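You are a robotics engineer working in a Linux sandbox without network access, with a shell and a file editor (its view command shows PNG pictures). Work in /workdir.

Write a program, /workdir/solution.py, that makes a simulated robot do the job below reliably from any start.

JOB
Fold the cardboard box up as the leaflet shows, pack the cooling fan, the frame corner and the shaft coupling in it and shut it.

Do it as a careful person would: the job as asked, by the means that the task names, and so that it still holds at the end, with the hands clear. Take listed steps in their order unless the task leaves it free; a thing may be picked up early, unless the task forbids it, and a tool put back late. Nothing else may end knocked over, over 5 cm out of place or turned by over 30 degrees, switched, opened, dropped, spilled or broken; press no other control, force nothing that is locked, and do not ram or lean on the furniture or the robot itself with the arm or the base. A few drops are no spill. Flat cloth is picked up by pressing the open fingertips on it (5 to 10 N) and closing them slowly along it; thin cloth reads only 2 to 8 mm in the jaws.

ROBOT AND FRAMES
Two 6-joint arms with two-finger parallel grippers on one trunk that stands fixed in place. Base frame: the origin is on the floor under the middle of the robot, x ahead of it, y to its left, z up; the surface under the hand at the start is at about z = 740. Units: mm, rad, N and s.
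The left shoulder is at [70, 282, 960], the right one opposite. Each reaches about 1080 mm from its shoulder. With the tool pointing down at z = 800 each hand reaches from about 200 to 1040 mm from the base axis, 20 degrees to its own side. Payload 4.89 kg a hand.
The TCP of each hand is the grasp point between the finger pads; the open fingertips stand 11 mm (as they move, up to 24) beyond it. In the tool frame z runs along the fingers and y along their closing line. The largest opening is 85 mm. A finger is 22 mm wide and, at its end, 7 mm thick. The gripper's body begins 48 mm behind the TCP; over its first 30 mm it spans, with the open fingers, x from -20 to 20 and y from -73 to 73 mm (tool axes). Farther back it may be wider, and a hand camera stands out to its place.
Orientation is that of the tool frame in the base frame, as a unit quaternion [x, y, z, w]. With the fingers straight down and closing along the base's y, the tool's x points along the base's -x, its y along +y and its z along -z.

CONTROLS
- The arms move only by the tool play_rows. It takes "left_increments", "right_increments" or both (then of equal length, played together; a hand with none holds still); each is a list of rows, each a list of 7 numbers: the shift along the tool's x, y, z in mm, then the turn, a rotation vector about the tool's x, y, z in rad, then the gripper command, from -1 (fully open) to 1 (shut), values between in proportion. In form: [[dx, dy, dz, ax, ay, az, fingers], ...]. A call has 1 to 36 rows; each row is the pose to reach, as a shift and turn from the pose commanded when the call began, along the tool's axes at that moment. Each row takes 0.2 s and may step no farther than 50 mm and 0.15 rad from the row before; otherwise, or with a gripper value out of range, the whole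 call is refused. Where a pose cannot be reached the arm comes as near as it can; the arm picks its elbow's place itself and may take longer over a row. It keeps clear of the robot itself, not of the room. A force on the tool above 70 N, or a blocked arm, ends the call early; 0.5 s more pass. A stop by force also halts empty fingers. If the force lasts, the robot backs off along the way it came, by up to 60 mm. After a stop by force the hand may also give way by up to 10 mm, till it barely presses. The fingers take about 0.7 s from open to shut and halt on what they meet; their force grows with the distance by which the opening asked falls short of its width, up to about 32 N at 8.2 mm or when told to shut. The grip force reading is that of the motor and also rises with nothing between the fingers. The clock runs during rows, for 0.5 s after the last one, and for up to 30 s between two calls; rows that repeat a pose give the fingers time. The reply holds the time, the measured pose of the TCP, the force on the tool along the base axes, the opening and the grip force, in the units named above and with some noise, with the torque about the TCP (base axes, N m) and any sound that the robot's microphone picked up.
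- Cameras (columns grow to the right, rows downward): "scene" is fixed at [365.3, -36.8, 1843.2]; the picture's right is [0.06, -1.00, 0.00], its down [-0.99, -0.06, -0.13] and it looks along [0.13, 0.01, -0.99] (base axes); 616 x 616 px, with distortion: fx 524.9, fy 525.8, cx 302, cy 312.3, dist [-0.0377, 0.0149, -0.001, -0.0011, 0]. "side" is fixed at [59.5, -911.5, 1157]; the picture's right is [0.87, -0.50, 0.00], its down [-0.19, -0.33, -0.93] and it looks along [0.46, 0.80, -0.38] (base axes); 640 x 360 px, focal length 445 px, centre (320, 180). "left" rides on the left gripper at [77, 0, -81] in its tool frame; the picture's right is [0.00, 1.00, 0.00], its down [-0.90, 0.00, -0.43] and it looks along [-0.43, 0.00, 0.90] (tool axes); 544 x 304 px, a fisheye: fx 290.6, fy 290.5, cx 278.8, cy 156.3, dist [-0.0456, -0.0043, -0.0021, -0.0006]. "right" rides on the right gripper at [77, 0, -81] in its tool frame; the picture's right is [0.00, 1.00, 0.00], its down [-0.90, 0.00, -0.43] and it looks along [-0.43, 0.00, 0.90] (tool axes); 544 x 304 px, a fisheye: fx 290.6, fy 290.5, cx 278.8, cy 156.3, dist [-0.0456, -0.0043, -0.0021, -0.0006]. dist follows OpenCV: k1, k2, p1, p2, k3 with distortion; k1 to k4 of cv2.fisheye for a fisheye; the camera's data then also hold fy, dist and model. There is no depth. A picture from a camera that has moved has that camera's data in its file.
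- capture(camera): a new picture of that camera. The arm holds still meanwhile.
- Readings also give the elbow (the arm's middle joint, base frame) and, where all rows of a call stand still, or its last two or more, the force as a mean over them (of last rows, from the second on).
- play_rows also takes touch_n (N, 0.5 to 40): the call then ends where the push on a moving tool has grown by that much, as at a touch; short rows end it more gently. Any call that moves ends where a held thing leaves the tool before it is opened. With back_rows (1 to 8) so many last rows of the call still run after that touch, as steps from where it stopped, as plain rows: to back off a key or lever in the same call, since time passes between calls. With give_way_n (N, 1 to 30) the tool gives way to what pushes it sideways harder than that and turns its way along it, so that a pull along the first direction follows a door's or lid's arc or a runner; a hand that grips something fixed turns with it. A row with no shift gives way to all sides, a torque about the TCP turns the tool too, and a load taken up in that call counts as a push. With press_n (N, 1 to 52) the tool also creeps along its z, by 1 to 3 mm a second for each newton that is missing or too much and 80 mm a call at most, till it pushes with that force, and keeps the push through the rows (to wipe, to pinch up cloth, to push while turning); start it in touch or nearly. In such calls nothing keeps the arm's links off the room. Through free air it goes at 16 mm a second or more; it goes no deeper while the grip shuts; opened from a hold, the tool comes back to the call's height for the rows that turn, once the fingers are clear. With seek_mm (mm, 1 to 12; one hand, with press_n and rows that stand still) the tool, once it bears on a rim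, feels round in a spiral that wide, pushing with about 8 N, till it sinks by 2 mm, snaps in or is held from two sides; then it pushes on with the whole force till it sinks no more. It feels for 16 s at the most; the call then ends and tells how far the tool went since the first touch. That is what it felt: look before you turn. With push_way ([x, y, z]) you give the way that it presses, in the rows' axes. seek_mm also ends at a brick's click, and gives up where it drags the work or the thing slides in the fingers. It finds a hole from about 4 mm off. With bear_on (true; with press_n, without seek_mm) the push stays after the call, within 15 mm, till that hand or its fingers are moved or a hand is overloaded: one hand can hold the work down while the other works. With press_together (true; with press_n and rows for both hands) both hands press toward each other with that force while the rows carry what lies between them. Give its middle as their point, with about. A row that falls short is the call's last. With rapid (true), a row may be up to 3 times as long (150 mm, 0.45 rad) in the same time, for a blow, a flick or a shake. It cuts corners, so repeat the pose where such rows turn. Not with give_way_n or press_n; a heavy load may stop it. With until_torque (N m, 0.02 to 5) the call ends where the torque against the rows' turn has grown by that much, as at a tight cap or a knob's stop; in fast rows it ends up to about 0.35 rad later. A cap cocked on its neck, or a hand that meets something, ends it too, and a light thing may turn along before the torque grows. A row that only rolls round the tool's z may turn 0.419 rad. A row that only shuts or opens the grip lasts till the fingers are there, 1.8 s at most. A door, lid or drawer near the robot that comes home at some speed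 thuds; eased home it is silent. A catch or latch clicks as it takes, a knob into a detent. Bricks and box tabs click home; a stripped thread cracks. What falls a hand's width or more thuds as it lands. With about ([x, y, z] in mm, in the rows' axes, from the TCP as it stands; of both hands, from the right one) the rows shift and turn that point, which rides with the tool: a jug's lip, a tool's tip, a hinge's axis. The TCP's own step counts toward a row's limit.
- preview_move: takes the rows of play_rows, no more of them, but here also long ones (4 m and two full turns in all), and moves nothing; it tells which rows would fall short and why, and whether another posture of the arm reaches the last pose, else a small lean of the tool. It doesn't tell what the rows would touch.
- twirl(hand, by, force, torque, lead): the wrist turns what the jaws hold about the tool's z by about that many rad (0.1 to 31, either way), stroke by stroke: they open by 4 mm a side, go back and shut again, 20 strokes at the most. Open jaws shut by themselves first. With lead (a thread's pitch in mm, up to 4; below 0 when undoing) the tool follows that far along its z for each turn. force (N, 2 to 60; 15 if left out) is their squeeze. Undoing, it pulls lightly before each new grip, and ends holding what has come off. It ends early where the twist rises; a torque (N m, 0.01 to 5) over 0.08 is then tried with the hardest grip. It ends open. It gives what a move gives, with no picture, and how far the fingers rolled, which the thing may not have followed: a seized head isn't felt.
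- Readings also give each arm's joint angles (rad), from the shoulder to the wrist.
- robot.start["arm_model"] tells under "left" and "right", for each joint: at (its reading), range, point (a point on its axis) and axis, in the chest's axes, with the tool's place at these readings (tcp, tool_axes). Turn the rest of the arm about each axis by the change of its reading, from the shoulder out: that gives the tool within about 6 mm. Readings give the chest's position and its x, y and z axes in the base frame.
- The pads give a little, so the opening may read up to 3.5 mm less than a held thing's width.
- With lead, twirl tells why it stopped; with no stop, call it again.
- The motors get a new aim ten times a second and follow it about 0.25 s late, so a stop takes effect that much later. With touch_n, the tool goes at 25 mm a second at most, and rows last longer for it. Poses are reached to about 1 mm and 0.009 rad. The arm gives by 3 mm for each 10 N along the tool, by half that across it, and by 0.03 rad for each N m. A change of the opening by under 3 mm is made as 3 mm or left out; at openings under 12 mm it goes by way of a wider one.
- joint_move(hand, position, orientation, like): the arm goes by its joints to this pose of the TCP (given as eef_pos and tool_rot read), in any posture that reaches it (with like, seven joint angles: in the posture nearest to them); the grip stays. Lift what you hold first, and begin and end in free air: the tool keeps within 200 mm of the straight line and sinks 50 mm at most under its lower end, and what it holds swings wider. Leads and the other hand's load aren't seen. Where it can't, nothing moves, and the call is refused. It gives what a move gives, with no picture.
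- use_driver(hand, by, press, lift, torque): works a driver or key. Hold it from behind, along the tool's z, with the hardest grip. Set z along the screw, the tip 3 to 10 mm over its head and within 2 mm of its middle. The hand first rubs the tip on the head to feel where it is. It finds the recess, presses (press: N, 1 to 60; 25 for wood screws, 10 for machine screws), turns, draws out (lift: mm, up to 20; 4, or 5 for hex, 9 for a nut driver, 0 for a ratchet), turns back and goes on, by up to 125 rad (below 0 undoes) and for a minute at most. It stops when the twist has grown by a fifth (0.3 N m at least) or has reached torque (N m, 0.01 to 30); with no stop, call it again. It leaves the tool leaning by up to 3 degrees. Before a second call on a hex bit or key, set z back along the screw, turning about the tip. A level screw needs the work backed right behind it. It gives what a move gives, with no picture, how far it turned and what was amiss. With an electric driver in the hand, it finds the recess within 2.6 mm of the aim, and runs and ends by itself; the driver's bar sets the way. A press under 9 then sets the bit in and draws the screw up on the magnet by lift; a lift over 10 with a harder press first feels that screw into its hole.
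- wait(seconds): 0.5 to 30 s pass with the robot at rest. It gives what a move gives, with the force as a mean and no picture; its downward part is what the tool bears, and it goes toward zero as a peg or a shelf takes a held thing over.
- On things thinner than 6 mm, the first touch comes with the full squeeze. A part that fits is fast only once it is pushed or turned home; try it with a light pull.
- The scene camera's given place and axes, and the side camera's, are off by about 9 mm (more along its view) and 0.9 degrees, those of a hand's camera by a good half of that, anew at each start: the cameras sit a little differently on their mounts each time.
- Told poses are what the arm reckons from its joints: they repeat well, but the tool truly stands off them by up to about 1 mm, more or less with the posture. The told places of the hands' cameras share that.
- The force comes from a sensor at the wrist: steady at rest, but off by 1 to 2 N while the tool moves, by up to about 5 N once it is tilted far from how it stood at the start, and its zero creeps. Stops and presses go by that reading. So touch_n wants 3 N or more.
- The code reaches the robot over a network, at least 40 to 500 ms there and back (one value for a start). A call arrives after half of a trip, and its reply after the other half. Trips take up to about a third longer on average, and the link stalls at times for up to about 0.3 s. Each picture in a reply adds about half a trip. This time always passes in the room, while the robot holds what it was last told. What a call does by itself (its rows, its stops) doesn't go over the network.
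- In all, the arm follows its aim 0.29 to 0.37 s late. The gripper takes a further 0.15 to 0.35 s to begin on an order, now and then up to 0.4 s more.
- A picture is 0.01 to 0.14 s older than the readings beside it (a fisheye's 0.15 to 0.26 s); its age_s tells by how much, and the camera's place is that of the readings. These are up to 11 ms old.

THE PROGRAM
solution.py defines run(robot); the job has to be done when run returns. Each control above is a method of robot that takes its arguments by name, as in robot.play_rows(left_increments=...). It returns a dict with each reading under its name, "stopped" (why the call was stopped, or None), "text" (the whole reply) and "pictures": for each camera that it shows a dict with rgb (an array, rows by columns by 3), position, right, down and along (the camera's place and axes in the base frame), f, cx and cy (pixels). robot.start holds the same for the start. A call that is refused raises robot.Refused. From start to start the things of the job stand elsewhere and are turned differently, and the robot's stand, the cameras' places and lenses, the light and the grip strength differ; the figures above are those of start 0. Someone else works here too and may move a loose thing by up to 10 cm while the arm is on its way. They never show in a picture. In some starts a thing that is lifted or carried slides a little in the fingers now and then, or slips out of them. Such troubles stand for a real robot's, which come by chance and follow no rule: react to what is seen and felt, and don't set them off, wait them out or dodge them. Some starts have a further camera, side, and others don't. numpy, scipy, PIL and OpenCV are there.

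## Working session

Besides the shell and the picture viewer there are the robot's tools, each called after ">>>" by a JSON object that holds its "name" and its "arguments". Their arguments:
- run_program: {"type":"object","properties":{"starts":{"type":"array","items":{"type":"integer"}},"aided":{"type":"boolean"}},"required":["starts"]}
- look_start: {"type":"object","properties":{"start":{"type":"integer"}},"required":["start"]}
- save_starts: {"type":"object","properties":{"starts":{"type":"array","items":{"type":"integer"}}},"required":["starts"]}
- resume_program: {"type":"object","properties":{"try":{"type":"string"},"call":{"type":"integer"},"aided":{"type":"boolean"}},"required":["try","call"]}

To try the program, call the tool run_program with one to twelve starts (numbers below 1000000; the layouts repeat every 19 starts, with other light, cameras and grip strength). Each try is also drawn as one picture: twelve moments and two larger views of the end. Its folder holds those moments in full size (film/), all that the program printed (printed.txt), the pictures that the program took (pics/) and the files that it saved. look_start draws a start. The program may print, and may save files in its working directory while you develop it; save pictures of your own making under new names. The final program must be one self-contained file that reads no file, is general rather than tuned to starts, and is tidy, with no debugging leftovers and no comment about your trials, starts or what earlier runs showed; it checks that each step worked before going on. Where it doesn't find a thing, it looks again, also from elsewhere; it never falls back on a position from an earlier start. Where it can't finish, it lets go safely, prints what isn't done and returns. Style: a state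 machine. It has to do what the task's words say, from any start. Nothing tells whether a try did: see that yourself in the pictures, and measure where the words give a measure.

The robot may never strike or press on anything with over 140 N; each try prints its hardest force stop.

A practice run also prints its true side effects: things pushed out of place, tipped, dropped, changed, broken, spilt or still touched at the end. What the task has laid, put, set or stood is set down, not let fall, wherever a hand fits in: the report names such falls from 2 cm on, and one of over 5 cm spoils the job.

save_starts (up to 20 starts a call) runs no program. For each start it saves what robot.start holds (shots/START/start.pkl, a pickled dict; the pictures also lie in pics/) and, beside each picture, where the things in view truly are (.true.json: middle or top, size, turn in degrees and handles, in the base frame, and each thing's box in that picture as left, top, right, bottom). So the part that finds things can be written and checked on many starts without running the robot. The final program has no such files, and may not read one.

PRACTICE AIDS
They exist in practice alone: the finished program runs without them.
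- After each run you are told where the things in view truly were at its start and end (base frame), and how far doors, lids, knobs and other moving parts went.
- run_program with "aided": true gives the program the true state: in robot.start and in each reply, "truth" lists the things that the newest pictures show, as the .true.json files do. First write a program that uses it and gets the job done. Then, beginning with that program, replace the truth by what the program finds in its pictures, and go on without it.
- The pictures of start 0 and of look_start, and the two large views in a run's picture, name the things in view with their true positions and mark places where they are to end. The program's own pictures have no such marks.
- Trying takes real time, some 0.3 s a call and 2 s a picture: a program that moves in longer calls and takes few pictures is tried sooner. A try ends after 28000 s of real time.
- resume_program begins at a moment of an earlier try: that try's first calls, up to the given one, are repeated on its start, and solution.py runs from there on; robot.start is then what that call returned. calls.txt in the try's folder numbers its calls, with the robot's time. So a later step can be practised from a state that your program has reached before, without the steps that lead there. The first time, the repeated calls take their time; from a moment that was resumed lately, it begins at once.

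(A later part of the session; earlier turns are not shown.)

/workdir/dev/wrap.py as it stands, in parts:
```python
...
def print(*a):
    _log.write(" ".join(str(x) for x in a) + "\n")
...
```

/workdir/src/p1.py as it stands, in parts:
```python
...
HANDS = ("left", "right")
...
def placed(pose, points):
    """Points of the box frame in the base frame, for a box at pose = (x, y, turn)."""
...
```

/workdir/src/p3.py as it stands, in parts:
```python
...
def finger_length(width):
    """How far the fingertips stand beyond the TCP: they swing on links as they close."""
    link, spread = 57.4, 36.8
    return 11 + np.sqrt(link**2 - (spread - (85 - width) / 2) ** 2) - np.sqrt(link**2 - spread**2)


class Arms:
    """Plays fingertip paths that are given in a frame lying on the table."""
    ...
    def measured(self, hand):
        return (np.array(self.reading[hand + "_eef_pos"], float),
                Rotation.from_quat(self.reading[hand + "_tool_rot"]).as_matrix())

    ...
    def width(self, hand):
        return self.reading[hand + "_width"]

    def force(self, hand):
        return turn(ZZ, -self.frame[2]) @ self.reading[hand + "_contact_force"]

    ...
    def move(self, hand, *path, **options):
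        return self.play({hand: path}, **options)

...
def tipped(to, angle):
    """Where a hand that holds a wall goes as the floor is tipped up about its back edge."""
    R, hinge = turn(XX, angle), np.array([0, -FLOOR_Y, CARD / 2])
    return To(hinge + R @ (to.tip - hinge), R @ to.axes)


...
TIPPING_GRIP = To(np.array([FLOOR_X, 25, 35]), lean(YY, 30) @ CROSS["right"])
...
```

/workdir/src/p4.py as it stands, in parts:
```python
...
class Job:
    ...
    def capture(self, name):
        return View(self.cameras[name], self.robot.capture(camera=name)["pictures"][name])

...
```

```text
truly, parts that move: cardboard box left back ear turns from 90 (shut) to 0 (open) degrees: 0 at the start, -56.2 to 157.2 on the way, 89.5 at the end; cardboard box left lid wing turns from 90 (shut) to 0 (open) degrees: 0 at the start, 0 to 93.7 on the way, 92.7 at the end; cardboard box back wall turns from 90 (shut) to 0 (open) degrees: -0 at the start, -0.1 to 90.5 on the way, 88 at the end; cardboard box left side turns from 90 (shut) to 0 (open) degrees: 0 at the start, 0 to 152.3 on the way, 89.7 at the end; cardboard box lid turns from 90 (shut) to 0 (open) degrees: 0 at the start, -1.3 to 91.3 on the way, 91.3 at the end; cardboard box lid flap turns from 90 (shut) to 0 (open) degrees: 0 at the start, 0 to 110.1 on the way, 88.4 at the end; cardboard box left front ear turns from 90 (shut) to 0 (open) degrees: -0 at the start, -56.3 to 157.3 on the way, 89.6 at the end; cardboard box right back ear turns from 90 (shut) to 0 (open) degrees: 0 at the start, -51.5 to 155.6 on the way, 89.5 at the end
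BACK_WALL: stopped in row 16 (right hand): the force on the tool passed its limit at 71 N (the readings are from after the stop); the commanded pose is now the measured one
The box is folded, packed and shut.

start 330: the program ran to its end; ended at 781 s after 292 calls; force stops 0; side effects: none; picture: runs/063_start330/film.png
truly, at the start (base frame, mm): cardboard box middle [423.0, -250.0, 741.0], turned 155.0 degrees; cooling fan middle [356.0, 70.0, 758.0], turned 140.0 degrees; cardboard box inside top [423.0, -251.0, 743.0], turned 155.0 degrees; frame corner middle [417.0, 128.0, 762.0], turned 126.0 degrees; shaft coupling middle [478.0, 187.0, 763.0], turned 134.0 degrees; cardboard box leaflet middle [743.0, -225.0, 873.0], turned -88.0 degrees; spares board middle [417.0, 128.0, 744.0], turned 134.0 degrees; cardboard box left side middle [536.0, -302.0, 741.0], turned to 0.0 degrees (shut 90.0, open 0.0); cardboard box left back ear middle [490.0, -400.0, 741.0], turned to 0.0 degrees (shut 90.0, open 0.0); cardboard box left front ear middle [581.0, -205.0, 741.0], turned to -0.0 degrees (shut 90.0, open 0.0); cardboard box left lid wing middle [434.0, -494.0, 741.0], turned to 0.0 degrees (shut 90.0, open 0.0); cardboard box back wall middle [377.0, -349.0, 741.0], turned to -0.0 degrees (shut 90.0, open 0.0); cardboard box front wall middle [470.0, -151.0, 741.0], turned to -0.0 degrees (shut 90.0, open 0.0); cardboard box wall top middle [483.0, -123.0, 741.0], turned to -0.0 degrees (shut 90.0, open 0.0); cardboard box lid middle [333.0, -443.0, 741.0], turned to 0.0 degrees (shut 90.0, open 0.0); cardboard box inner wall middle [496.0, -95.0, 741.0], turned to -0.0 degrees (shut 90.0, open 0.0)
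truly, at the end (base frame, mm): cardboard box middle [483.0, -293.0, 741.0], turned -171.0 degrees; cooling fan middle [535.0, -288.0, 753.0], turned 98.0 degrees; cardboard box inside top [483.0, -295.0, 743.0], turned -171.0 degrees; frame corner middle [483.0, -277.0, 757.0], turned 98.0 degrees; shaft coupling middle [432.0, -303.0, 758.0], turned 142.0 degrees; cardboard box wall top middle [470.0, -216.0, 796.0], turned to 92.1 degrees (shut 90.0, open 0.0); cardboard box lid middle [484.0, -300.0, 797.0], turned to 91.8 degrees (shut 90.0, open 0.0); cardboard box lid flap middle [472.0, -224.0, 775.0], turned to 87.9 degrees (shut 90.0, open 0.0); cardboard box right front ear middle [404.0, -227.0, 769.0], turned to 89.6 degrees (shut 90.0, open 0.0); cardboard box front wall middle [470.0, -213.0, 769.0], turned to 89.5 degrees (shut 90.0, open 0.0); cardboard box inner wall middle [471.0, -220.0, 769.0], turned to 87.2 degrees (shut 90.0, open 0.0); cardboard box right lid wing middle [393.0, -311.0, 776.0], turned to 92.1 degrees (shut 90.0, open 0.0); cardboard box left front ear middle [537.0, -205.0, 769.0], turned to 89.6 degrees (shut 90.0, open 0.0); cardboard box right side middle [387.0, -309.0, 769.0], turned to 89.6 degrees (shut 90.0, open 0.0); cardboard box left lid wing middle [573.0, -282.0, 776.0], turned to 92.8 degrees (shut 90.0, open 0.0); cardboard box left side middle [578.0, -278.0, 769.0], turned to 90.0 degrees (shut 90.0, open 0.0)
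truly, parts that move: cardboard box left side turns from 90 (shut) to 0 (open) degrees: 0 at the start, 0 to 152.9 on the way, 90 at the end; cardboard box left back ear turns from 90 (shut) to 0 (open) degrees: 0 at the start, -58.2 to 157.2 on the way, 89.5 at the end; cardboard box left front ear turns from 90 (shut) to 0 (open) degrees: -0 at the start, -58.3 to 157.2 on the way, 89.6 at the end; cardboard box left lid wing turns from 90 (shut) to 0 (open) degrees: 0 at the start, 0 to 93.9 on the way, 92.8 at the end; cardboard box back wall turns from 90 (shut) to 0 (open) degrees: -0 at the start, -0 to 90.5 on the way, 87.7 at the end; cardboard box front wall turns from 90 (shut) to 0 (open) degrees: -0 at the start, -0 to 90.5 on the way, 89.5 at the end; cardboard box wall top turns from 90 (shut) to 0 (open) degrees: -0 at the start, -0 to 98 on the way, 92.1 at the end; cardboard box lid turns from 90 (shut) to 0 (open) degrees: 0 at the start, -1 to 91.8 on the way, 91.8 at the end
The box is folded, packed and shut.
```

```bash
cd /workdir; ls runs/063_start322/film; ls runs/063_start322/pics | grep png | tr '\n' ' '; awk 'NR>=150 && NR<=215' runs/063_start322/calls.txt | tr '\n' ';'; cat tmp/m.py; grep -A22 "== BACK_WALL" runs/061_start210/log.txt | cut -c1-200
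```

```text
00_0s.png
01_24s.png
02_59s.png
03_89s.png
04_136s.png
05_175s.png
06_255s.png
07_327s.png
08_455s.png
09_561s.png
10_734s.png
11_797s.png
000_left.png 000_right.png 000_scene.png 000_side.png 002_scene.png 004_left.png 005_right.png 008_left.png 009_right.png 011_left.png 012_right.png 013_left.png 014_right.png 027_left.png 028_right.png 036_right.png 052_right.png 056_left.png 057_right.png 069_left.png 070_right.png 076_left.png 090_left.png 100_right.png 119_right.png 122_left.png 123_right.png 134_left.png 135_right.png 140_left.png 157_left.png 160_left.png 172_left.png 188_left.png 194_left.png 199_left.png 200_right.png 211_left.png 212_right.png 214_left.png 215_right.png 227_left.png 228_right.png 234_right.png 245_right.png 257_right.png 260_left.png 261_right.png 273_left.png 274_right.png 280_right.png 290_right.png 294_left.png 295_right.png 304_left.png 305_right.png 307_left.png 310_left.png 312_left.png 320_right.png 327_left.png 329_left.png 331_left.png 339_right.png 346_left.png 348_left.png 350_left.png 358_right.png 365_left.png 367_left.png 368_right.png 377_left.png 378_right.png 379_left.png 380_right.png 394_left.png 395_right.png 150 365.5 s play_rows;151 368.0 s play_rows;152 370.1 s play_rows;153 370.2 s capture;154 372.5 s play_rows;155 375.0 s play_rows;156 377.9 s play_rows;157 379.2 s play_rows;158 381.3 s play_rows;159 381.4 s capture;160 381.7 s preview_move;161 385.3 s play_rows;162 388.7 s play_rows;163 388.8 s capture;164 388.9 s capture;165 391.8 s play_rows;166 396.1 s play_rows;167 398.1 s play_rows;168 400.0 s play_rows;169 401.8 s play_rows;170 409.7 s play_rows;171 413.4 s play_rows;172 415.9 s play_rows;173 419.8 s play_rows;174 419.9 s capture;175 420.0 s capture;176 420.3 s preview_move;177 420.3 s capture;178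 420.5 s capture;179 423.5 s play_rows;180 427.9 s play_rows;181 429.9 s play_rows;182 431.8 s play_rows;183 439.8 s play_rows;184 444.9 s play_rows;185 447.8 s play_rows;186 452.7 s play_rows;187 455.5 s play_rows;188 455.5 s capture;189 455.7 s capture;190 456.0 s preview_move;191 459.1 s play_rows;192 462.5 s play_rows;193 465.1 s play_rows;194 467.0 s play_rows;195 467.1 s capture;196 472.4 s play_rows;197 474.7 s play_rows;198 476.5 s play_rows;199 478.0 s play_rows;200 480.1 s play_rows;201 481.2 s play_rows;202 483.3 s play_rows;203 491.1 s play_rows;204 495.2 s play_rows;205 495.3 s capture;206 495.7 s preview_move;207 498.0 s play_rows;208 500.3 s play_rows;209 502.1 s play_rows;210 503.6 s play_rows;211 505.8 s play_rows;212 506.9 s play_rows;213 509.0 s play_rows;214 515.1 s play_rows;215 517.2 s play_rows;import sys,cv2,numpy as np,glob
run=sys.argv[1]; cols=int(sys.argv[2]); z=float(sys.argv[3])
ims=[]
for n in sys.argv[4:]:
    f=glob.glob(f'/workdir/runs/{run}*/pics/{n}_*.png')[0]
    im=cv2.resize(cv2.imread(f)[::-1,::-1],None,fx=z,fy=z,interpolation=cv2.INTER_CUBIC); cv2.putText(im,f.split('/')[-1],(5,18),0,.55,(0,255,255),1); ims.append(im)
while len(ims)%cols: ims.append(ims[0]*0)
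cv2.imwrite('/workdir/tmp/a.png',np.vstack([np.hstack(ims[i:i+cols]) for i in range(0,len(ims),cols)]))
== BACK_WALL #135 377s pics 23 
    #137 382s R [  0.6 -47.5 105.8] F[-0.3  0.7  0.8] w0    
    #138 385s L [-40.1  91.5 236.2] F[ 0.4 -0.2 -0.3] w85 R [ -39.8 -254.6  235. ] F[ 0.2  0.3 -0.4] w85    
  #140 385s fit l+r q0.92 [92. 92.] [ 484.5 -122.7   -0.4] moved [ 0.3 -4.1 -0.1]    0.1s
    #141 390s L [449.1 256.9 233.6] F[-0.1 -0.9 -0.9] w85    
    #142 394s R [96.6 24.6 67.3] F[ 1.1  0.1 -1.4] w40    
    #143 396s R [96.5 24.7 35.1] F[ 0.5  0.  -0.9] w40    
    #144 398s R [96.4 25.1 34.8] F[ 0.5  0.3 -0.9] w3    
    #145 407s R [  97.4 -107.1  112.7] F[1.5 0.4 5.2] w3    
    #146 412s R [96.7 25.1 36.3] F[-1.1 -0.9  2. ] w3    
    #147 415s R [ 96.4  25.2 111. ] F[ 0.3  0.1 -1.5] w35    
    #148 420s R [ -40.  -254.4  235.1] F[ 0.6  0.2 -0.5] w85    
    #149 423s L [-39.5  90.2 235.1] F[ 0.2  0.3 -0.3] w85    
  #151 423s fit l+r q0.92 [89. 94.] [ 485.1 -125.7   -0.4] moved [ 0.6 -3.   0. ]    0.1s
== FAR_WING #151 423s pics 27 
    #153 428s L [   1.2 -133.1   72.4] F[ 0.7 -0.3  0.5] w0    
    #154 432s L [  -1.1 -168.8   15.8] F[ 0.7 -0.8  0.6] w0    
    #155 435s L [  -0.8 -169.9    4.1] F[ 0.9 -0.5  2.1] w0 stopped in row 9 (left hand): touch   
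    #156 437s L [  -0.6 -170.     2.6] F[-9.1 10.6 44.2] w0    
  #157 437s fit r q0.87 [87.] [ 485.4 -126.5   -0.4] moved [ 0.2 -0.8 -0. ]    0.1s
    #158 443s R [ 131.2 -232.5   48.9] F[ 0.4 -0.3  0.3] w30    
    #159 445s R [ 130.9 -231.8   10.3] F[-0.   0.1  0.2] w30    
    #160 447s R [ 131.3 -232.     2.9] F[ 0.6 -0.7  1.4] w30 stopped in row 6 (right hand): touch   
```

View /workdir/runs/063_start322/film.png

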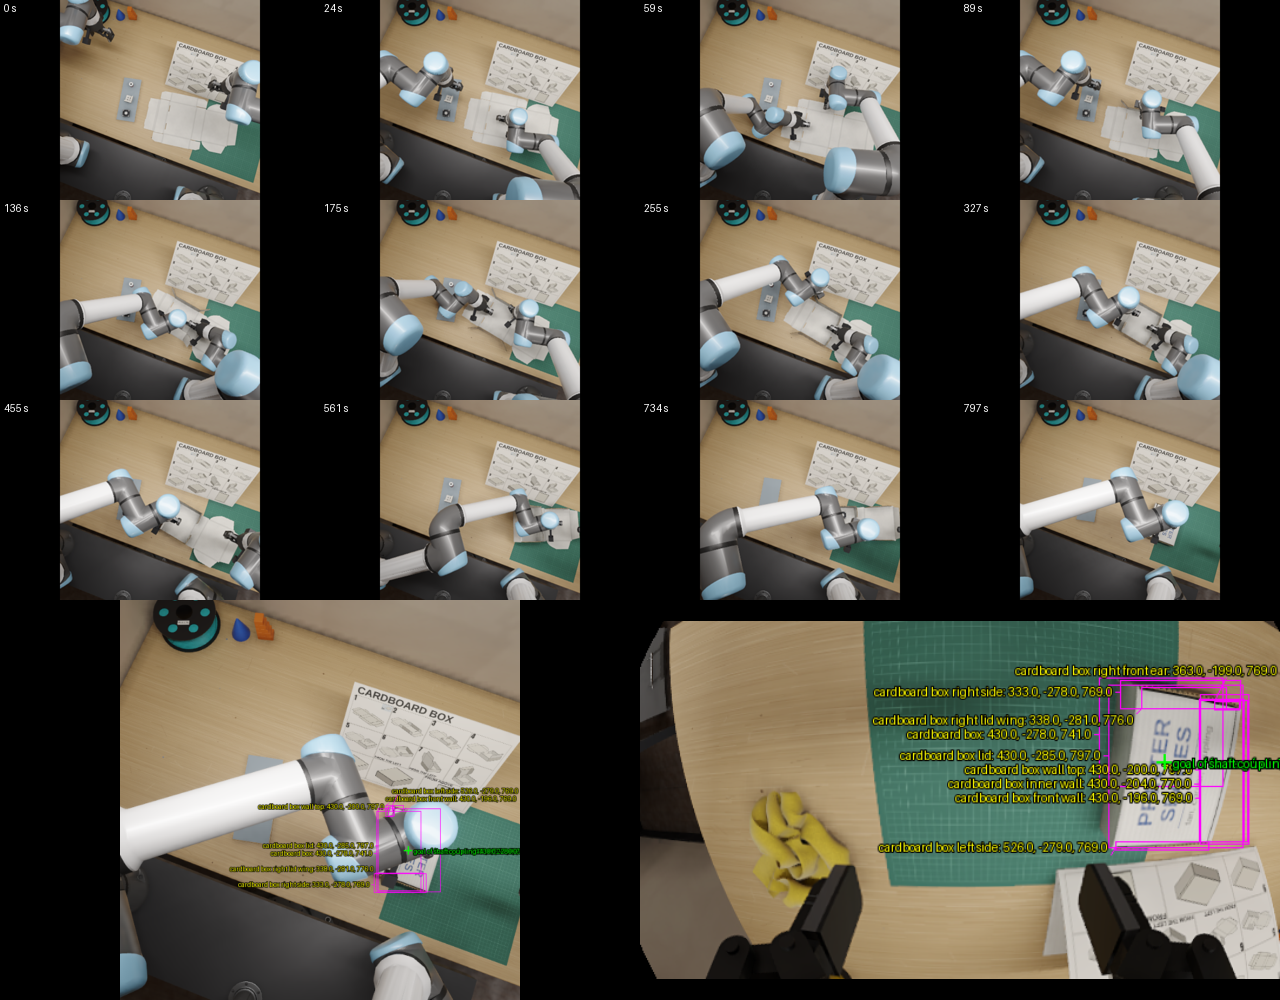

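```bash
cd /workdir && cat > solution.py <<'P'
import numpy as np
def show(r):
    for t in r.get("truth") or []:
        if t["name"] in ("cardboard box","cardboard box back wall","cardboard box left side","cardboard box lid"): print({k:v for k,v in t.items() if k!='box'})
def run(robot):
    r=robot.start
    print(r["text"][:1500]); show(r)
    for c in ("scene","left","right","side"):
        try: r=robot.capture(camera=c)
        except robot.Refused as e: print(e); continue
    show(r)
P
```

```text
(no output)
```

>>> {"name": "resume_program", "arguments": {"try": "063_start322", "call": 171, "aided": true}}

```text
start 322: the program ran to its end; ended at 414 s after 4 calls; force stops 1, the hardest at 71 N; side effects: spares left side is still touched; spares does not stay where it was left; picture: runs/064_start322/film.png
truly, at the start (base frame, mm): cardboard box middle [412.0, -149.0, 741.0], turned -172.0 degrees; cooling fan middle [339.0, 156.0, 758.0], turned 108.0 degrees; cardboard box inside top [412.0, -151.0, 743.0], turned -172.0 degrees; frame corner middle [422.0, 173.0, 762.0], turned 94.0 degrees; shaft coupling middle [505.0, 190.0, 763.0], turned 102.0 degrees; cardboard box leaflet middle [682.0, -201.0, 873.0], turned -89.0 degrees; cardboard box left back ear middle [549.0, -238.0, 741.0], turned to 0.0 degrees (shut 90.0, open 0.0); cardboard box left lid wing middle [553.0, -348.0, 741.0], turned to 0.0 degrees (shut 90.0, open 0.0); cardboard box back wall middle [427.0, -257.0, 741.0], turned to -0.0 degrees (shut 90.0, open 0.0); cardboard box left side middle [535.0, -132.0, 741.0], turned to 0.0 degrees (shut 90.0, open 0.0); cardboard box lid middle [441.0, -360.0, 741.0], turned to 0.0 degrees (shut 90.0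, open 0.0); cardboard box lid flap middle [454.0, -459.0, 741.0], turned to 0.0 degrees (shut 90.0, open 0.0); cardboard box left front ear middle [520.0, -25.0, 741.0], turned to -0.0 degrees (shut 90.0, open 0.0); cardboard box right back ear middle [303.0, -272.0, 741.0], turned to 0.0 degrees (shut 90.0, open 0.0); cardboard box right lid wing middle [329.0, -379.0, 741.0], turned to 0.0 degrees (shut 90.0, open 0.0); spares board middle [422.0, 173.0, 744.0], turned 102.0 degrees
truly, at the end (base frame, mm): cardboard box middle [395.0, -152.0, 749.0], turned 170.0 degrees; cooling fan middle [339.0, 156.0, 758.0], turned 108.0 degrees; cardboard box inside top [395.0, -154.0, 751.0], turned 170.0 degrees; frame corner middle [422.0, 173.0, 762.0], turned 94.0 degrees; shaft coupling middle [505.0, 190.0, 763.0], turned 102.0 degrees; cardboard box left side middle [492.0, -168.0, 769.0], turned to 90.2 degrees (shut 90.0, open 0.0); cardboard box wall top middle [413.0, -75.0, 804.0], turned to 88.7 degrees (shut 90.0, open 0.0); cardboard box inner wall middle [410.0, -79.0, 777.0], turned to 90.5 degrees (shut 90.0, open 0.0); cardboard box front wall middle [411.0, -72.0, 777.0], turned to 89.5 degrees (shut 90.0, open 0.0); cardboard box left back ear middle [450.0, -243.0, 771.0], turned to 84.7 degrees (shut 90.0, open 0.0); cardboard box leaflet middle [682.0, -201.0, 873.0], turned -89.0 degrees; cardboard box back wall middle [377.0, -260.0, 750.0], turned to 1.4 degrees (shut 90.0, open 0.0); cardboard box right side middle [303.0, -136.0, 785.0], turned to 90.4 degrees (shut 90.0, open 0.0); cardboard box right back ear middle [318.0, -221.0, 782.0], turned to 83.9 degrees (shut 90.0, open 0.0); spares board middle [422.0, 173.0, 744.0], turned 102.0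 degrees; cardboard box left lid wing middle [471.0, -384.0, 744.0], turned to 0.9 degrees (shut 90.0, open 0.0)
truly, parts that move: cardboard box left back ear turns from 90 (shut) to 0 (open) degrees: 0 at the start, -56.2 to 157.2 on the way, 84.7 at the end; cardboard box left lid wing turns from 90 (shut) to 0 (open) degrees: 0 at the start, 0 to 0.9 on the way, 0.9 at the end; cardboard box back wall turns from 90 (shut) to 0 (open) degrees: -0 at the start, -0.1 to 1.5 on the way, 1.4 at the end; cardboard box left side turns from 90 (shut) to 0 (open) degrees: 0 at the start, 0 to 152.3 on the way, 90.2 at the end; cardboard box lid turns from 90 (shut) to 0 (open) degrees: 0 at the start, -0.4 to 0 on the way, 0 at the end; cardboard box lid flap turns from 90 (shut) to 0 (open) degrees: 0 at the start, 0 to 0 on the way, 0 at the end; cardboard box left front ear turns from 90 (shut) to 0 (open) degrees: -0 at the start, -56.3 to 157.3 on the way, 89.6 at the end; cardboard box right back ear turns from 90 (shut) to 0 (open) degrees: 0 at the start, -51.5 to 155.6 on the way, 83.9 at the end
time_s: 413.4
left_eef_pos: [450.5, 224.2, 986.8]
left_tool_rot: [0.002, 1.0, 0.002, 0.003]
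left_contact_force: [-0.1, 0.1, -0.2]
left_mean force: [0.22, -0.6, -0.05]
left_wrist_torque: [0.0, 0.0, 0.0]
left_width: 85.1
left_grip_force: 0.1
left_joint angles: [0.157, -0.106, 0.0, 2.082, 1.981, 1.576, 0.152]
left_elbow: [14.0, 419.9, 1383.0]
right_eef_pos: [499.3, -139.8, 821.7]
right_tool_rot: [-0.621, 0.738, -0.177, -0.196]
right_contact_force: [0.3, 1.6, 2.7]
right_mean force: [-2.42, -26.28, 62.53]
right_wrist_torque: [-0.08, 0.07, -0.06]
right_width: 0.0
right_grip_force: 20.2
right_joint angles: [0.501, 0.518, 0.0, 1.798, 1.979, 1.993, -0.826]
right_elbow: [242.1, -313.0, 1329.0]
right joints allow a turn about the tool's z of: [3.84, -2.094]
chest position: [-0.2, 0.3, 960.1]
chest axes: [[1.0, 0.0003, 0.0002], [-0.0003, 1.0, -0.0002], [-0.0002, 0.0002, 1.0]]
stops so far: 1, the hardest at 71 N
stopped in row 16 (right hand): the force on the tool passed its limit at 71 N (the readings are from after the stop); the commanded pose is now the measured one
{'name': 'cardboard box', 'centre': [395.0, -151.0, 750.0], 'size': [193.0, 163.0, 3.0], 'yaw': 170.0, 'tilt': 5, 'foot_top_z': [740.0, 759.0]}
{'name': 'cardboard box left side', 'centre': [492.0, -168.0, 769.0], 'moves': 'turns', 'axis': [-0.17, -0.99, 0.0], 'pivot': [490.0, -167.0, 741.0], 'now': 90.2, 'shut_open': [90.0, 0.0]}
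{'name': 'cardboard box back wall', 'centre': [377.0, -259.0, 750.0], 'moves': 'turns', 'axis': [-0.98, 0.17, 0.08], 'pivot': [382.0, -232.0, 750.0], 'now': 1.5, 'shut_open': [90.0, 0.0]}
{'name': 'cardboard box', 'centre': [395.0, -152.0, 749.0], 'size': [193.0, 163.0, 3.0], 'yaw': 170.0, 'tilt': 5, 'foot_top_z': [740.0, 759.0]}
{'name': 'cardboard box left side', 'centre': [492.0, -168.0, 769.0], 'moves': 'turns', 'axis': [-0.17, -0.99, 0.0], 'pivot': [490.0, -168.0, 741.0], 'now': 90.2, 'shut_open': [90.0, 0.0]}
{'name': 'cardboard box back wall', 'centre': [377.0, -260.0, 750.0], 'moves': 'turns', 'axis': [-0.98, 0.17, 0.08], 'pivot': [382.0, -232.0, 749.0], 'now': 1.4, 'shut_open': [90.0, 0.0]}
```

>>> {"name": "resume_program", "arguments": {"try": "063_start322", "call": 170, "aided": true}}

```text
start 322: the program ran to its end; ended at 410 s after 4 calls; force stops 0; side effects: none; picture: runs/065_start322/film.png
truly, at the start (base frame, mm): cardboard box middle [412.0, -149.0, 741.0], turned -172.0 degrees; cooling fan middle [339.0, 156.0, 758.0], turned 108.0 degrees; cardboard box inside top [412.0, -151.0, 743.0], turned -172.0 degrees; frame corner middle [422.0, 173.0, 762.0], turned 94.0 degrees; shaft coupling middle [505.0, 190.0, 763.0], turned 102.0 degrees; cardboard box leaflet middle [682.0, -201.0, 873.0], turned -89.0 degrees; cardboard box left back ear middle [549.0, -238.0, 741.0], turned to 0.0 degrees (shut 90.0, open 0.0); cardboard box left lid wing middle [553.0, -348.0, 741.0], turned to 0.0 degrees (shut 90.0, open 0.0); cardboard box back wall middle [427.0, -257.0, 741.0], turned to -0.0 degrees (shut 90.0, open 0.0); cardboard box left side middle [535.0, -132.0, 741.0], turned to 0.0 degrees (shut 90.0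, open 0.0); cardboard box lid middle [441.0, -360.0, 741.0], turned to 0.0 degrees (shut 90.0, open 0.0); cardboard box lid flap middle [454.0, -459.0, 741.0], turned to 0.0 degrees (shut 90.0, open 0.0); cardboard box left front ear middle [520.0, -25.0, 741.0], turned to -0.0 degrees (shut 90.0, open 0.0); cardboard box right back ear middle [303.0, -272.0, 741.0], turned to 0.0 degrees (shut 90.0, open 0.0); cardboard box right lid wing middle [329.0, -379.0, 741.0], turned to 0.0 degrees (shut 90.0, open 0.0); spares board middle [422.0, 173.0, 744.0], turned 102.0 degrees
truly, at the end (base frame, mm): cardboard box middle [393.0, -158.0, 742.0], turned 170.0 degrees; cooling fan middle [339.0, 156.0, 758.0], turned 108.0 degrees; cardboard box inside top [393.0, -160.0, 743.0], turned 170.0 degrees; frame corner middle [422.0, 173.0, 762.0], turned 94.0 degrees; shaft coupling middle [505.0, 190.0, 763.0], turned 102.0 degrees; cardboard box left back ear middle [446.0, -249.0, 769.0], turned to 84.7 degrees (shut 90.0, open 0.0); cardboard box left side middle [488.0, -174.0, 769.0], turned to 90.3 degrees (shut 90.0, open 0.0); cardboard box back wall middle [375.0, -266.0, 742.0], turned to -0.0 degrees (shut 90.0, open 0.0); cardboard box left front ear middle [473.0, -92.0, 769.0], turned to 89.6 degrees (shut 90.0, open 0.0); cardboard box left lid wing middle [468.0, -391.0, 742.0], turned to 0.1 degrees (shut 90.0, open 0.0); cardboard box right back ear middle [313.0, -227.0, 769.0], turned to 83.9 degrees (shut 90.0, open 0.0); cardboard box wall top middle [407.0, -81.0, 797.0], turned to 88.7 degrees (shut 90.0, open 0.0); cardboard box inner wall middle [406.0, -85.0, 770.0], turned to 90.5 degrees (shut 90.0, open 0.0); cardboard box leaflet middle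 [682.0, -201.0, 873.0], turned -89.0 degrees; cardboard box front wall middle [407.0, -77.0, 769.0], turned to 89.5 degrees (shut 90.0, open 0.0); cardboard box lid middle [357.0, -368.0, 741.0], turned to 0.0 degrees (shut 90.0, open 0.0)
truly, parts that move: cardboard box left back ear turns from 90 (shut) to 0 (open) degrees: 0 at the start, -56.2 to 157.2 on the way, 84.7 at the end; cardboard box left lid wing turns from 90 (shut) to 0 (open) degrees: 0 at the start, 0 to 0.2 on the way, 0.1 at the end; cardboard box back wall turns from 90 (shut) to 0 (open) degrees: -0 at the start, -0.1 to 1 on the way, -0 at the end; cardboard box left side turns from 90 (shut) to 0 (open) degrees: 0 at the start, 0 to 152.3 on the way, 90.3 at the end; cardboard box lid turns from 90 (shut) to 0 (open) degrees: 0 at the start, -0.4 to 0 on the way, 0 at the end; cardboard box lid flap turns from 90 (shut) to 0 (open) degrees: 0 at the start, 0 to 0 on the way, 0 at the end; cardboard box left front ear turns from 90 (shut) to 0 (open) degrees: -0 at the start, -56.3 to 157.3 on the way, 89.6 at the end; cardboard box right back ear turns from 90 (shut) to 0 (open) degrees: 0 at the start, -51.5 to 155.6 on the way, 83.9 at the end
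time_s: 409.7
left_eef_pos: [450.6, 223.7, 986.7]
left_tool_rot: [0.002, 1.0, 0.002, 0.003]
left_contact_force: [0.4, -0.3, -0.4]
left_wrist_torque: [0.05, 0.05, -0.01]
left_width: 85.1
left_grip_force: 0.1
left_joint angles: [0.157, -0.106, 0.0, 2.082, 1.981, 1.576, 0.154]
left_elbow: [14.0, 420.2, 1382.9]
right_eef_pos: [475.8, -248.2, 871.9]
right_tool_rot: [-0.618, 0.733, 0.183, 0.218]
right_contact_force: [-1.4, -0.3, -0.6]
right_wrist_torque: [0.11, -0.17, -0.09]
right_width: 0.0
right_grip_force: 20.4
right_joint angles: [-0.239, 0.061, 0.0, 2.402, 2.419, 0.995, -1.653]
right_elbow: [86.9, -418.9, 1384.1]
right joints allow a turn about the tool's z of: [4.712, -1.396]
chest position: [-0.1, 0.1, 960.1]
chest axes: [[1.0, 0.0, 0.0], [0.0, 1.0, 0.0], [0.0, 0.0, 1.0]]
{'name': 'cardboard box', 'centre': [393.0, -158.0, 742.0], 'size': [193.0, 163.0, 3.0], 'yaw': 170.0, 'tilt': 0, 'foot_top_z': [740.0, 743.0]}
{'name': 'cardboard box left side', 'centre': [488.0, -174.0, 769.0], 'moves': 'turns', 'axis': [-0.17, -0.99, 0.0], 'pivot': [488.0, -174.0, 742.0], 'now': 90.3, 'shut_open': [90.0, 0.0]}
{'name': 'cardboard box back wall', 'centre': [375.0, -266.0, 742.0], 'moves': 'turns', 'axis': [-0.99, 0.17, 0.0], 'pivot': [379.0, -239.0, 742.0], 'now': -0.0, 'shut_open': [90.0, 0.0]}
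{'name': 'cardboard box lid', 'centre': [357.0, -368.0, 741.0], 'moves': 'turns', 'axis': [-0.99, 0.17, 0.0], 'pivot': [370.0, -293.0, 741.0], 'now': 0.0, 'shut_open': [90.0, 0.0]}
{'name': 'cardboard box', 'centre': [393.0, -158.0, 742.0], 'size': [193.0, 163.0, 3.0], 'yaw': 170.0, 'tilt': 0, 'foot_top_z': [740.0, 743.0]}
{'name': 'cardboard box left side', 'centre': [488.0, -174.0, 769.0], 'moves': 'turns', 'axis': [-0.17, -0.99, 0.0], 'pivot': [488.0, -174.0, 742.0], 'now': 90.3, 'shut_open': [90.0, 0.0]}
{'name': 'cardboard box back wall', 'centre': [375.0, -266.0, 742.0], 'moves': 'turns', 'axis': [-0.99, 0.17, 0.0], 'pivot': [379.0, -239.0, 742.0], 'now': -0.0, 'shut_open': [90.0, 0.0]}
{'name': 'cardboard box lid', 'centre': [357.0, -368.0, 741.0], 'moves': 'turns', 'axis': [-0.99, 0.17, 0.0], 'pivot': [370.0, -293.0, 741.0], 'now': 0.0, 'shut_open': [90.0, 0.0]}
```

```bash
cd /workdir && grep -h "held thing left" runs/05[6-9]*/log.txt runs/06[01]*/log.txt | cut -c1-260 | head -40; grep -c "held thing left" runs/05[6-9]*/log.txt runs/06[01]*/log.txt | grep -v ":0"
```

```text
    #313 744s L [-0.2 97.2 71. ] F[ 0.4 -1.8  1. ] w60 R [ -0.3 -55.3  51.1] F[ 0.8 -2.1  1.1] w61 stopped in row 9 (right hand): the held thing left the tool   
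    #290 828s L [ -0.1 105.3  74.9] F[ 1.  -0.9  0.9] w60 R [ -0.6 -54.9  51.9] F[ 0.  -0.9  0.1] w62 stopped in row 10 (right hand): the held thing left the tool   
    #120 314s L [ 0.7 70.7 13.2] F[ 1.9 -1.6 -0.8] w23 stopped in row 7 (left hand): the held thing left the tool   
    #291 714s L [-0.3 86.  67. ] F[ 1.4 -0.5  0.7] w60 R [  0.2 -55.2  51.5] F[ 2.6  1.3 -0.5] w62 stopped in row 8 (right hand): the held thing left the tool   
    #247 586s L [48.7 -4.3 82. ] F[1.  0.  0.9] w29 stopped in row 12 (left hand): the held thing left the tool   
PACK: stopped in row 12 (left hand): the held thing left the tool; the commanded pose is now the measured one
    #301 691s L [-0.3 74.  66.2] F[0.  3.4 0.9] w61 R [ -0.1 -57.3  54.2] F[ 0.1 -2.8  1. ] w65 stopped in row 9 (right hand): the held thing left the tool   
    #304 696s R [  0.3 -54.3  48.4] F[0.3 0.3 2.9] w60 stopped in row 3 (right hand): the held thing left the tool   
    #291 777s L [  0.  103.9  74.7] F[ 1.1  0.5 -0.2] w60 R [  0.4 -54.8  51.4] F[ 0.6 -0.6  0.3] w62 stopped in row 10 (right hand): the held thing left the tool   
    #118 298s L [ 1.1 66.5 17.6] F[-1.4 -0.4  2.2] w33 stopped in row 34 (left hand): the held thing left the tool   
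    #120 303s L [ 0.4 72.2 12.7] F[ 1.7  0.1 -0.8] w23 stopped in row 7 (left hand): the held thing left the tool   
    #293 692s L [ -0.  104.4  74. ] F[ 0.2  0.3 -1.2] w60 R [ -0.5 -54.6  50.7] F[-0.7 -1.6  2. ] w61 stopped in row 10 (right hand): the held thing left the tool   
    #286 747s L [-0.8 87.2 67.1] F[ 1.  -0.8 -0.9] w60 R [  0.4 -54.9  52.2] F[-0.8  0.4  1.6] w62 stopped in row 8 (right hand): the held thing left the tool   
    #271 682s L [-0.1 97.  71.2] F[ 0.3  0.5 -0.5] w60 R [  0.4 -54.4  51.8] F[ 0.1  0.1 -1.2] w61 stopped in row 9 (right hand): the held thing left the tool   
    #121 306s L [-0.3 70.2 13.6] F[-0.  -1.   1.6] w23 stopped in row 7 (left hand): the held thing left the tool   
    #288 666s L [ 0.1 87.8 67.7] F[0.9 0.4 0.3] w60 R [  0.4 -54.5  50.9] F[ 0.5  0.1 -0.5] w62 stopped in row 9 (right hand): the held thing left the tool   
    #120 306s L [ 1.1 70.  13. ] F[-0.7 -0.8  0.3] w24 stopped in row 7 (left hand): the held thing left the tool   
    #272 647s L [ -0.6 104.8  74.7] F[ 0.5 -1.7  1.1] w60 R [  0.2 -54.9  52.5] F[-1.3 -1.8  1.5] w61 stopped in row 10 (right hand): the held thing left the tool   
    #120 297s L [-0.2 70.4 12.9] F[ 1.4 -2.5 -0.1] w24 stopped in row 7 (left hand): the held thing left the tool   
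    #294 666s L [ 0.1 73.7 67.1] F[-0.2  3.7  0.3] w60 R [ -0.6 -57.3  54.3] F[-2.4 -1.   0.3] w62 stopped in row 9 (right hand): the held thing left the tool   
    #296 669s L [ -0.4 103.3  74.5] F[ 0.6 -0.2 -1.2] w60 R [  0.5 -54.9  50.2] F[-1.9  0.6  1.8] w60 stopped in row 11 (right hand): the held thing left the tool   
    #21 31s L [-19.8 121.2 234. ] F[ 0.5  0.1 -0.7] w85 R [ -7.  -45.7  78.3] F[ 0.3  0.3 -0.6] w85 stopped in row 3 (right hand): the held thing left the tool   
    #133 330s L [ 0.7 69.5 13.3] F[-0.7  2.3  3.2] w24 stopped in row 7 (left hand): the held thing left the tool   
    #285 685s L [ 0.2 84.5 66.2] F[-0.2 -0.8  0.6] w60 R [  0.4 -54.6  52.3] F[ 0.  -0.4  0.2] w62 stopped in row 7 (right hand): the held thing left the tool   
    #20 31s R [-10.6 -43.   78.7] F[-0.2  0.1 -0.4] w85 stopped in row 3 (right hand): the held thing left the tool   
    #312 783s L [ 0.1 74.  68. ] F[-0.6  4.4  0.9] w60 R [  0.8 -56.9  55.4] F[ 0.2 -4.9  0.6] w62 stopped in row 8 (right hand): the held thing left the tool   
    #314 787s L [ -0.2 103.4  75.1] F[-1.   1.  -0.5] w60 R [  0.2 -54.3  49.8] F[ 0.8 -3.1  2.6] w60 stopped in row 10 (right hand): the held thing left the tool   
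    #120 302s L [ 1.  70.3 13.7] F[ 2.5 -0.5 -1.7] w23 stopped in row 7 (left hand): the held thing left the tool   
    #316 733s L [ -0.1 104.4  74.3] F[0.3 1.4 0.2] w60 R [  0.7 -54.7  52.2] F[0.5 0.2 0.7] w62 stopped in row 10 (right hand): the held thing left the tool   
    #120 297s L [ 0.3 70.2 13. ] F[-0.7 -0.9 -1.4] w24 stopped in row 7 (left hand): the held thing left the tool   
    #286 655s L [-0.  73.8 67.6] F[-2.1  2.4 -0.5] w60 R [  0.8 -56.8  56.2] F[-1.6 -2.7  0.7] w65 stopped in row 9 (right hand): the held thing left the tool   
    #288 658s L [ 0.  96.  71.2] F[-2.  -0.3 -1.8] w60 R [  0.1 -54.4  51.6] F[-1.9 -0.9  2. ] w61 stopped in row 9 (right hand): the held thing left the tool   
    #300 695s L [ 0.1 74.6 66.4] F[0.8 3.7 0.7] w60 R [ -0.1 -57.3  55. ] F[ 1.4 -0.5 -0.1] w65 stopped in row 8 (right hand): the held thing left the tool   
    #302 698s L [ 0.2 92.1 70. ] F[ 0.3 -0.4 -1.9] w60 R [  0.  -55.4  51.5] F[1.8 0.9 3.9] w61 stopped in row 9 (right hand): the held thing left the tool   
    #276 693s L [ 0.6 88.5 67.8] F[-0.2  0.3 -1.5] w60 R [  0.7 -55.3  52.9] F[-1.   0.9  1.9] w68 stopped in row 9 (right hand): the held thing left the tool   
    #286 740s L [ 0.3 84.6 67.2] F[0.8 0.3 1. ] w60 R [  0.1 -54.7  51.6] F[-0.7 -2.4  0.1] w61 stopped in row 7 (right hand): the held thing left the tool   
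    #270 704s L [-0.3 -0.1 81.2] F[ 0.7 -0.6 -1.1] w0 stopped in row 5 (left hand): the held thing left the tool   
PACK: stopped in row 5 (left hand): the held thing left the tool; the commanded pose is now the measured one
    #306 787s L [ 1.1 74.6 67.5] F[0.4 2.4 2.2] w60 R [ -0.4 -57.   55. ] F[-0.7 -2.1  1.1] w64 stopped in row 9 (right hand): the held thing left the tool   
    #308 791s L [-0.4 85.4 66.8] F[ 0.4 -1.2  1.1] w60 R [  0.1 -54.2  49.9] F[0.1 0.7 0.8] w61 stopped in row 8 (right hand): the held thing left the tool   
runs/056_start100/log.txt:1
runs/056_start101/log.txt:1
runs/056_start103/log.txt:2
runs/056_start104/log.txt:4
runs/056_start105/log.txt:1
runs/056_start106/log.txt:3
runs/056_start107/log.txt:1
runs/056_start108/log.txt:1
runs/056_start109/log.txt:2
runs/059_start110/log.txt:2
runs/059_start111/log.txt:3
runs/059_start112/log.txt:3
runs/059_start113/log.txt:3
runs/059_start114/log.txt:2
runs/059_start116/log.txt:3
runs/059_start117/log.txt:2
runs/059_start118/log.txt:1
runs/059_start121/log.txt:1
runs/061_start210/log.txt:4
runs/061_start211/log.txt:3
runs/061_start212/log.txt:2
runs/061_start213/log.txt:2
runs/061_start214/log.txt:2
runs/061_start215/log.txt:1
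runs/061_start216/log.txt:2
runs/061_start217/log.txt:2
runs/061_start218/log.txt:2
runs/061_start219/log.txt:1
runs/061_start220/log.txt:2
runs/061_start221/log.txt:2
```

```bash
cd /workdir && cat src/p1.py src/p2.py src/p3.py > solution.py && cat >> solution.py <<'P'
np.set_printoptions(precision=1, suppress=True)
def show(r):
    T={t["name"]:t for t in r.get("truth") or []}
    b=T.get("cardboard box"); w=T.get("cardboard box back wall")
    return (b and (b["centre"],b["yaw"],b.get("tilt"))), (w and w["now"])
def run(robot):
    class R: 
        start={**robot.start,"arm_model":{h:{"point":[[0,0,0]]} for h in HANDS}}
        play_rows=staticmethod(robot.play_rows); Refused=robot.Refused
    arms=Arms(R)
    print(show(robot.capture(camera="left")), arms.width("right"), robot.start["right_grip_force"])
    p,A=arms.measured("right"); tip=p+A[:,2]*finger_length(0)
    turn_=np.degrees(np.arctan2(*(A@TIPPING_GRIP.axes.T)[[1,0],0]))
    o=tip-placed((0,0,turn_),TIPPING_GRIP.tip)
    arms.frame=np.array([o[0],o[1],turn_]); print(arms.frame,o)
    arms.aims["right"]=(p,A,0.0)
    arc=[tipped(TIPPING_GRIP,a) for a in np.linspace(0,90,21)]
    for k in range(1,21,2):
        arms.move("right",*arc[k:k+2])
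        print(k*4.5+4.5, arms.width("right"), arms.force("right"), arms.reading["stopped"], show(robot.capture(camera="left")))
P
```

```text
(no output)
```

>>> {"name": "resume_program", "arguments": {"try": "063_start322", "call": 169, "aided": true}}

```text
start 322: the program ran to its end; ended at 415 s after 21 calls; force stops 0; side effects: none; picture: runs/066_start322/film.png
truly, at the start (base frame, mm): cardboard box middle [412.0, -149.0, 741.0], turned -172.0 degrees; cooling fan middle [339.0, 156.0, 758.0], turned 108.0 degrees; cardboard box inside top [412.0, -151.0, 743.0], turned -172.0 degrees; frame corner middle [422.0, 173.0, 762.0], turned 94.0 degrees; shaft coupling middle [505.0, 190.0, 763.0], turned 102.0 degrees; cardboard box leaflet middle [682.0, -201.0, 873.0], turned -89.0 degrees; cardboard box left back ear middle [549.0, -238.0, 741.0], turned to 0.0 degrees (shut 90.0, open 0.0); cardboard box left lid wing middle [553.0, -348.0, 741.0], turned to 0.0 degrees (shut 90.0, open 0.0); cardboard box back wall middle [427.0, -257.0, 741.0], turned to -0.0 degrees (shut 90.0, open 0.0); cardboard box left side middle [535.0, -132.0, 741.0], turned to 0.0 degrees (shut 90.0, open 0.0); cardboard box lid middle [441.0, -360.0, 741.0], turned to 0.0 degrees (shut 90.0, open 0.0); cardboard box lid flap middle [454.0, -459.0, 741.0], turned to 0.0 degrees (shut 90.0, open 0.0); cardboard box left front ear middle [520.0, -25.0, 741.0], turned to -0.0 degrees (shut 90.0, open 0.0); cardboard box right back ear middle [303.0, -272.0, 741.0], turned to 0.0 degrees (shut 90.0, open 0.0); cardboard box right lid wing middle [329.0, -379.0, 741.0], turned to 0.0 degrees (shut 90.0, open 0.0); spares board middle [422.0, 173.0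, 744.0], turned 102.0 degrees
truly, at the end (base frame, mm): cardboard box middle [392.0, -163.0, 741.0], turned 170.0 degrees; cooling fan middle [339.0, 156.0, 758.0], turned 108.0 degrees; cardboard box inside top [391.0, -165.0, 743.0], turned 170.0 degrees; frame corner middle [422.0, 173.0, 762.0], turned 94.0 degrees; shaft coupling middle [505.0, 190.0, 763.0], turned 102.0 degrees; cardboard box left back ear middle [443.0, -255.0, 769.0], turned to 84.7 degrees (shut 90.0, open 0.0); cardboard box left lid wing middle [464.0, -396.0, 742.0], turned to 0.5 degrees (shut 90.0, open 0.0); cardboard box back wall middle [372.0, -271.0, 742.0], turned to 0.0 degrees (shut 90.0, open 0.0); cardboard box lid middle [354.0, -373.0, 742.0], turned to -0.0 degrees (shut 90.0, open 0.0); cardboard box left side middle [486.0, -180.0, 769.0], turned to 90.2 degrees (shut 90.0, open 0.0); cardboard box right back ear middle [311.0, -231.0, 769.0], turned to 83.9 degrees (shut 90.0, open 0.0); cardboard box lid flap middle [336.0, -471.0, 742.0], turned to 0.0 degrees (shut 90.0, open 0.0); spares board middle [422.0, 173.0, 744.0], turned 102.0 degrees; cardboard box right lid wing middle [242.0, -356.0, 742.0], turned to 0.3 degrees (shut 90.0, open 0.0); cardboard box left front ear middle [472.0, -98.0, 769.0], turned to 89.6 degrees (shut 90.0, open 0.0); cardboard box leaflet middle [682.0, -201.0, 873.0], turned -89.0 degrees
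truly, parts that move: cardboard box left back ear turns from 90 (shut) to 0 (open) degrees: 0 at the start, -56.2 to 157.2 on the way, 84.7 at the end; cardboard box left lid wing turns from 90 (shut) to 0 (open) degrees: 0 at the start, 0 to 0.5 on the way, 0.5 at the end; cardboard box back wall turns from 90 (shut) to 0 (open) degrees: -0 at the start, -0.1 to 1 on the way, 0 at the end; cardboard box left side turns from 90 (shut) to 0 (open) degrees: 0 at the start, 0 to 152.3 on the way, 90.2 at the end; cardboard box lid turns from 90 (shut) to 0 (open) degrees: 0 at the start, -0.4 to 0 on the way, -0 at the end; cardboard box lid flap turns from 90 (shut) to 0 (open) degrees: 0 at the start, 0 to 0 on the way, 0 at the end; cardboard box left front ear turns from 90 (shut) to 0 (open) degrees: -0 at the start, -56.3 to 157.3 on the way, 89.6 at the end; cardboard box right back ear turns from 90 (shut) to 0 (open) degrees: 0 at the start, -51.5 to 155.6 on the way, 83.9 at the end
(([393.0, -158.0, 742.0], 170.0, 0), -0.0) 0.0 20.4
[ 389.  -181.5   -9.6] [ 389.  -181.5   42.3]
9.0 0.0 [-0.   8.  18.2] None (([393.0, -158.0, 744.0], 170.0, 2), 0.7)
18.0 0.0 [ 0.8 -0.1 -1.8] None (([392.0, -163.0, 741.0], 170.0, 0), 0.0)
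27.0 0.0 [ 0.7  0.  -1. ] None (([392.0, -163.0, 741.0], 170.0, 0), 0.0)
36.0 0.0 [-0.1 -0.4 -0.9] None (([392.0, -163.0, 741.0], 170.0, 0), 0.0)
45.0 0.0 [-0.7 -0.  -0.6] None (([392.0, -163.0, 741.0], 170.0, 0), 0.0)
54.0 0.0 [-0.9  0.5 -0.7] None (([392.0, -163.0, 741.0], 170.0, 0), 0.0)
63.0 0.0 [-1.4 -0.1 -0.2] None (([392.0, -163.0, 741.0], 170.0, 0), 0.0)
72.0 0.0 [-1.7  0.  -1. ] None (([392.0, -163.0, 741.0], 170.0, 0), 0.0)
81.0 0.0 [-1.9  0.7 -1. ] None (([392.0, -163.0, 741.0], 170.0, 0), 0.0)
90.0 0.0 [-1.6  0.4 -0.1] None (([392.0, -163.0, 741.0], 170.0, 0), 0.0)
```

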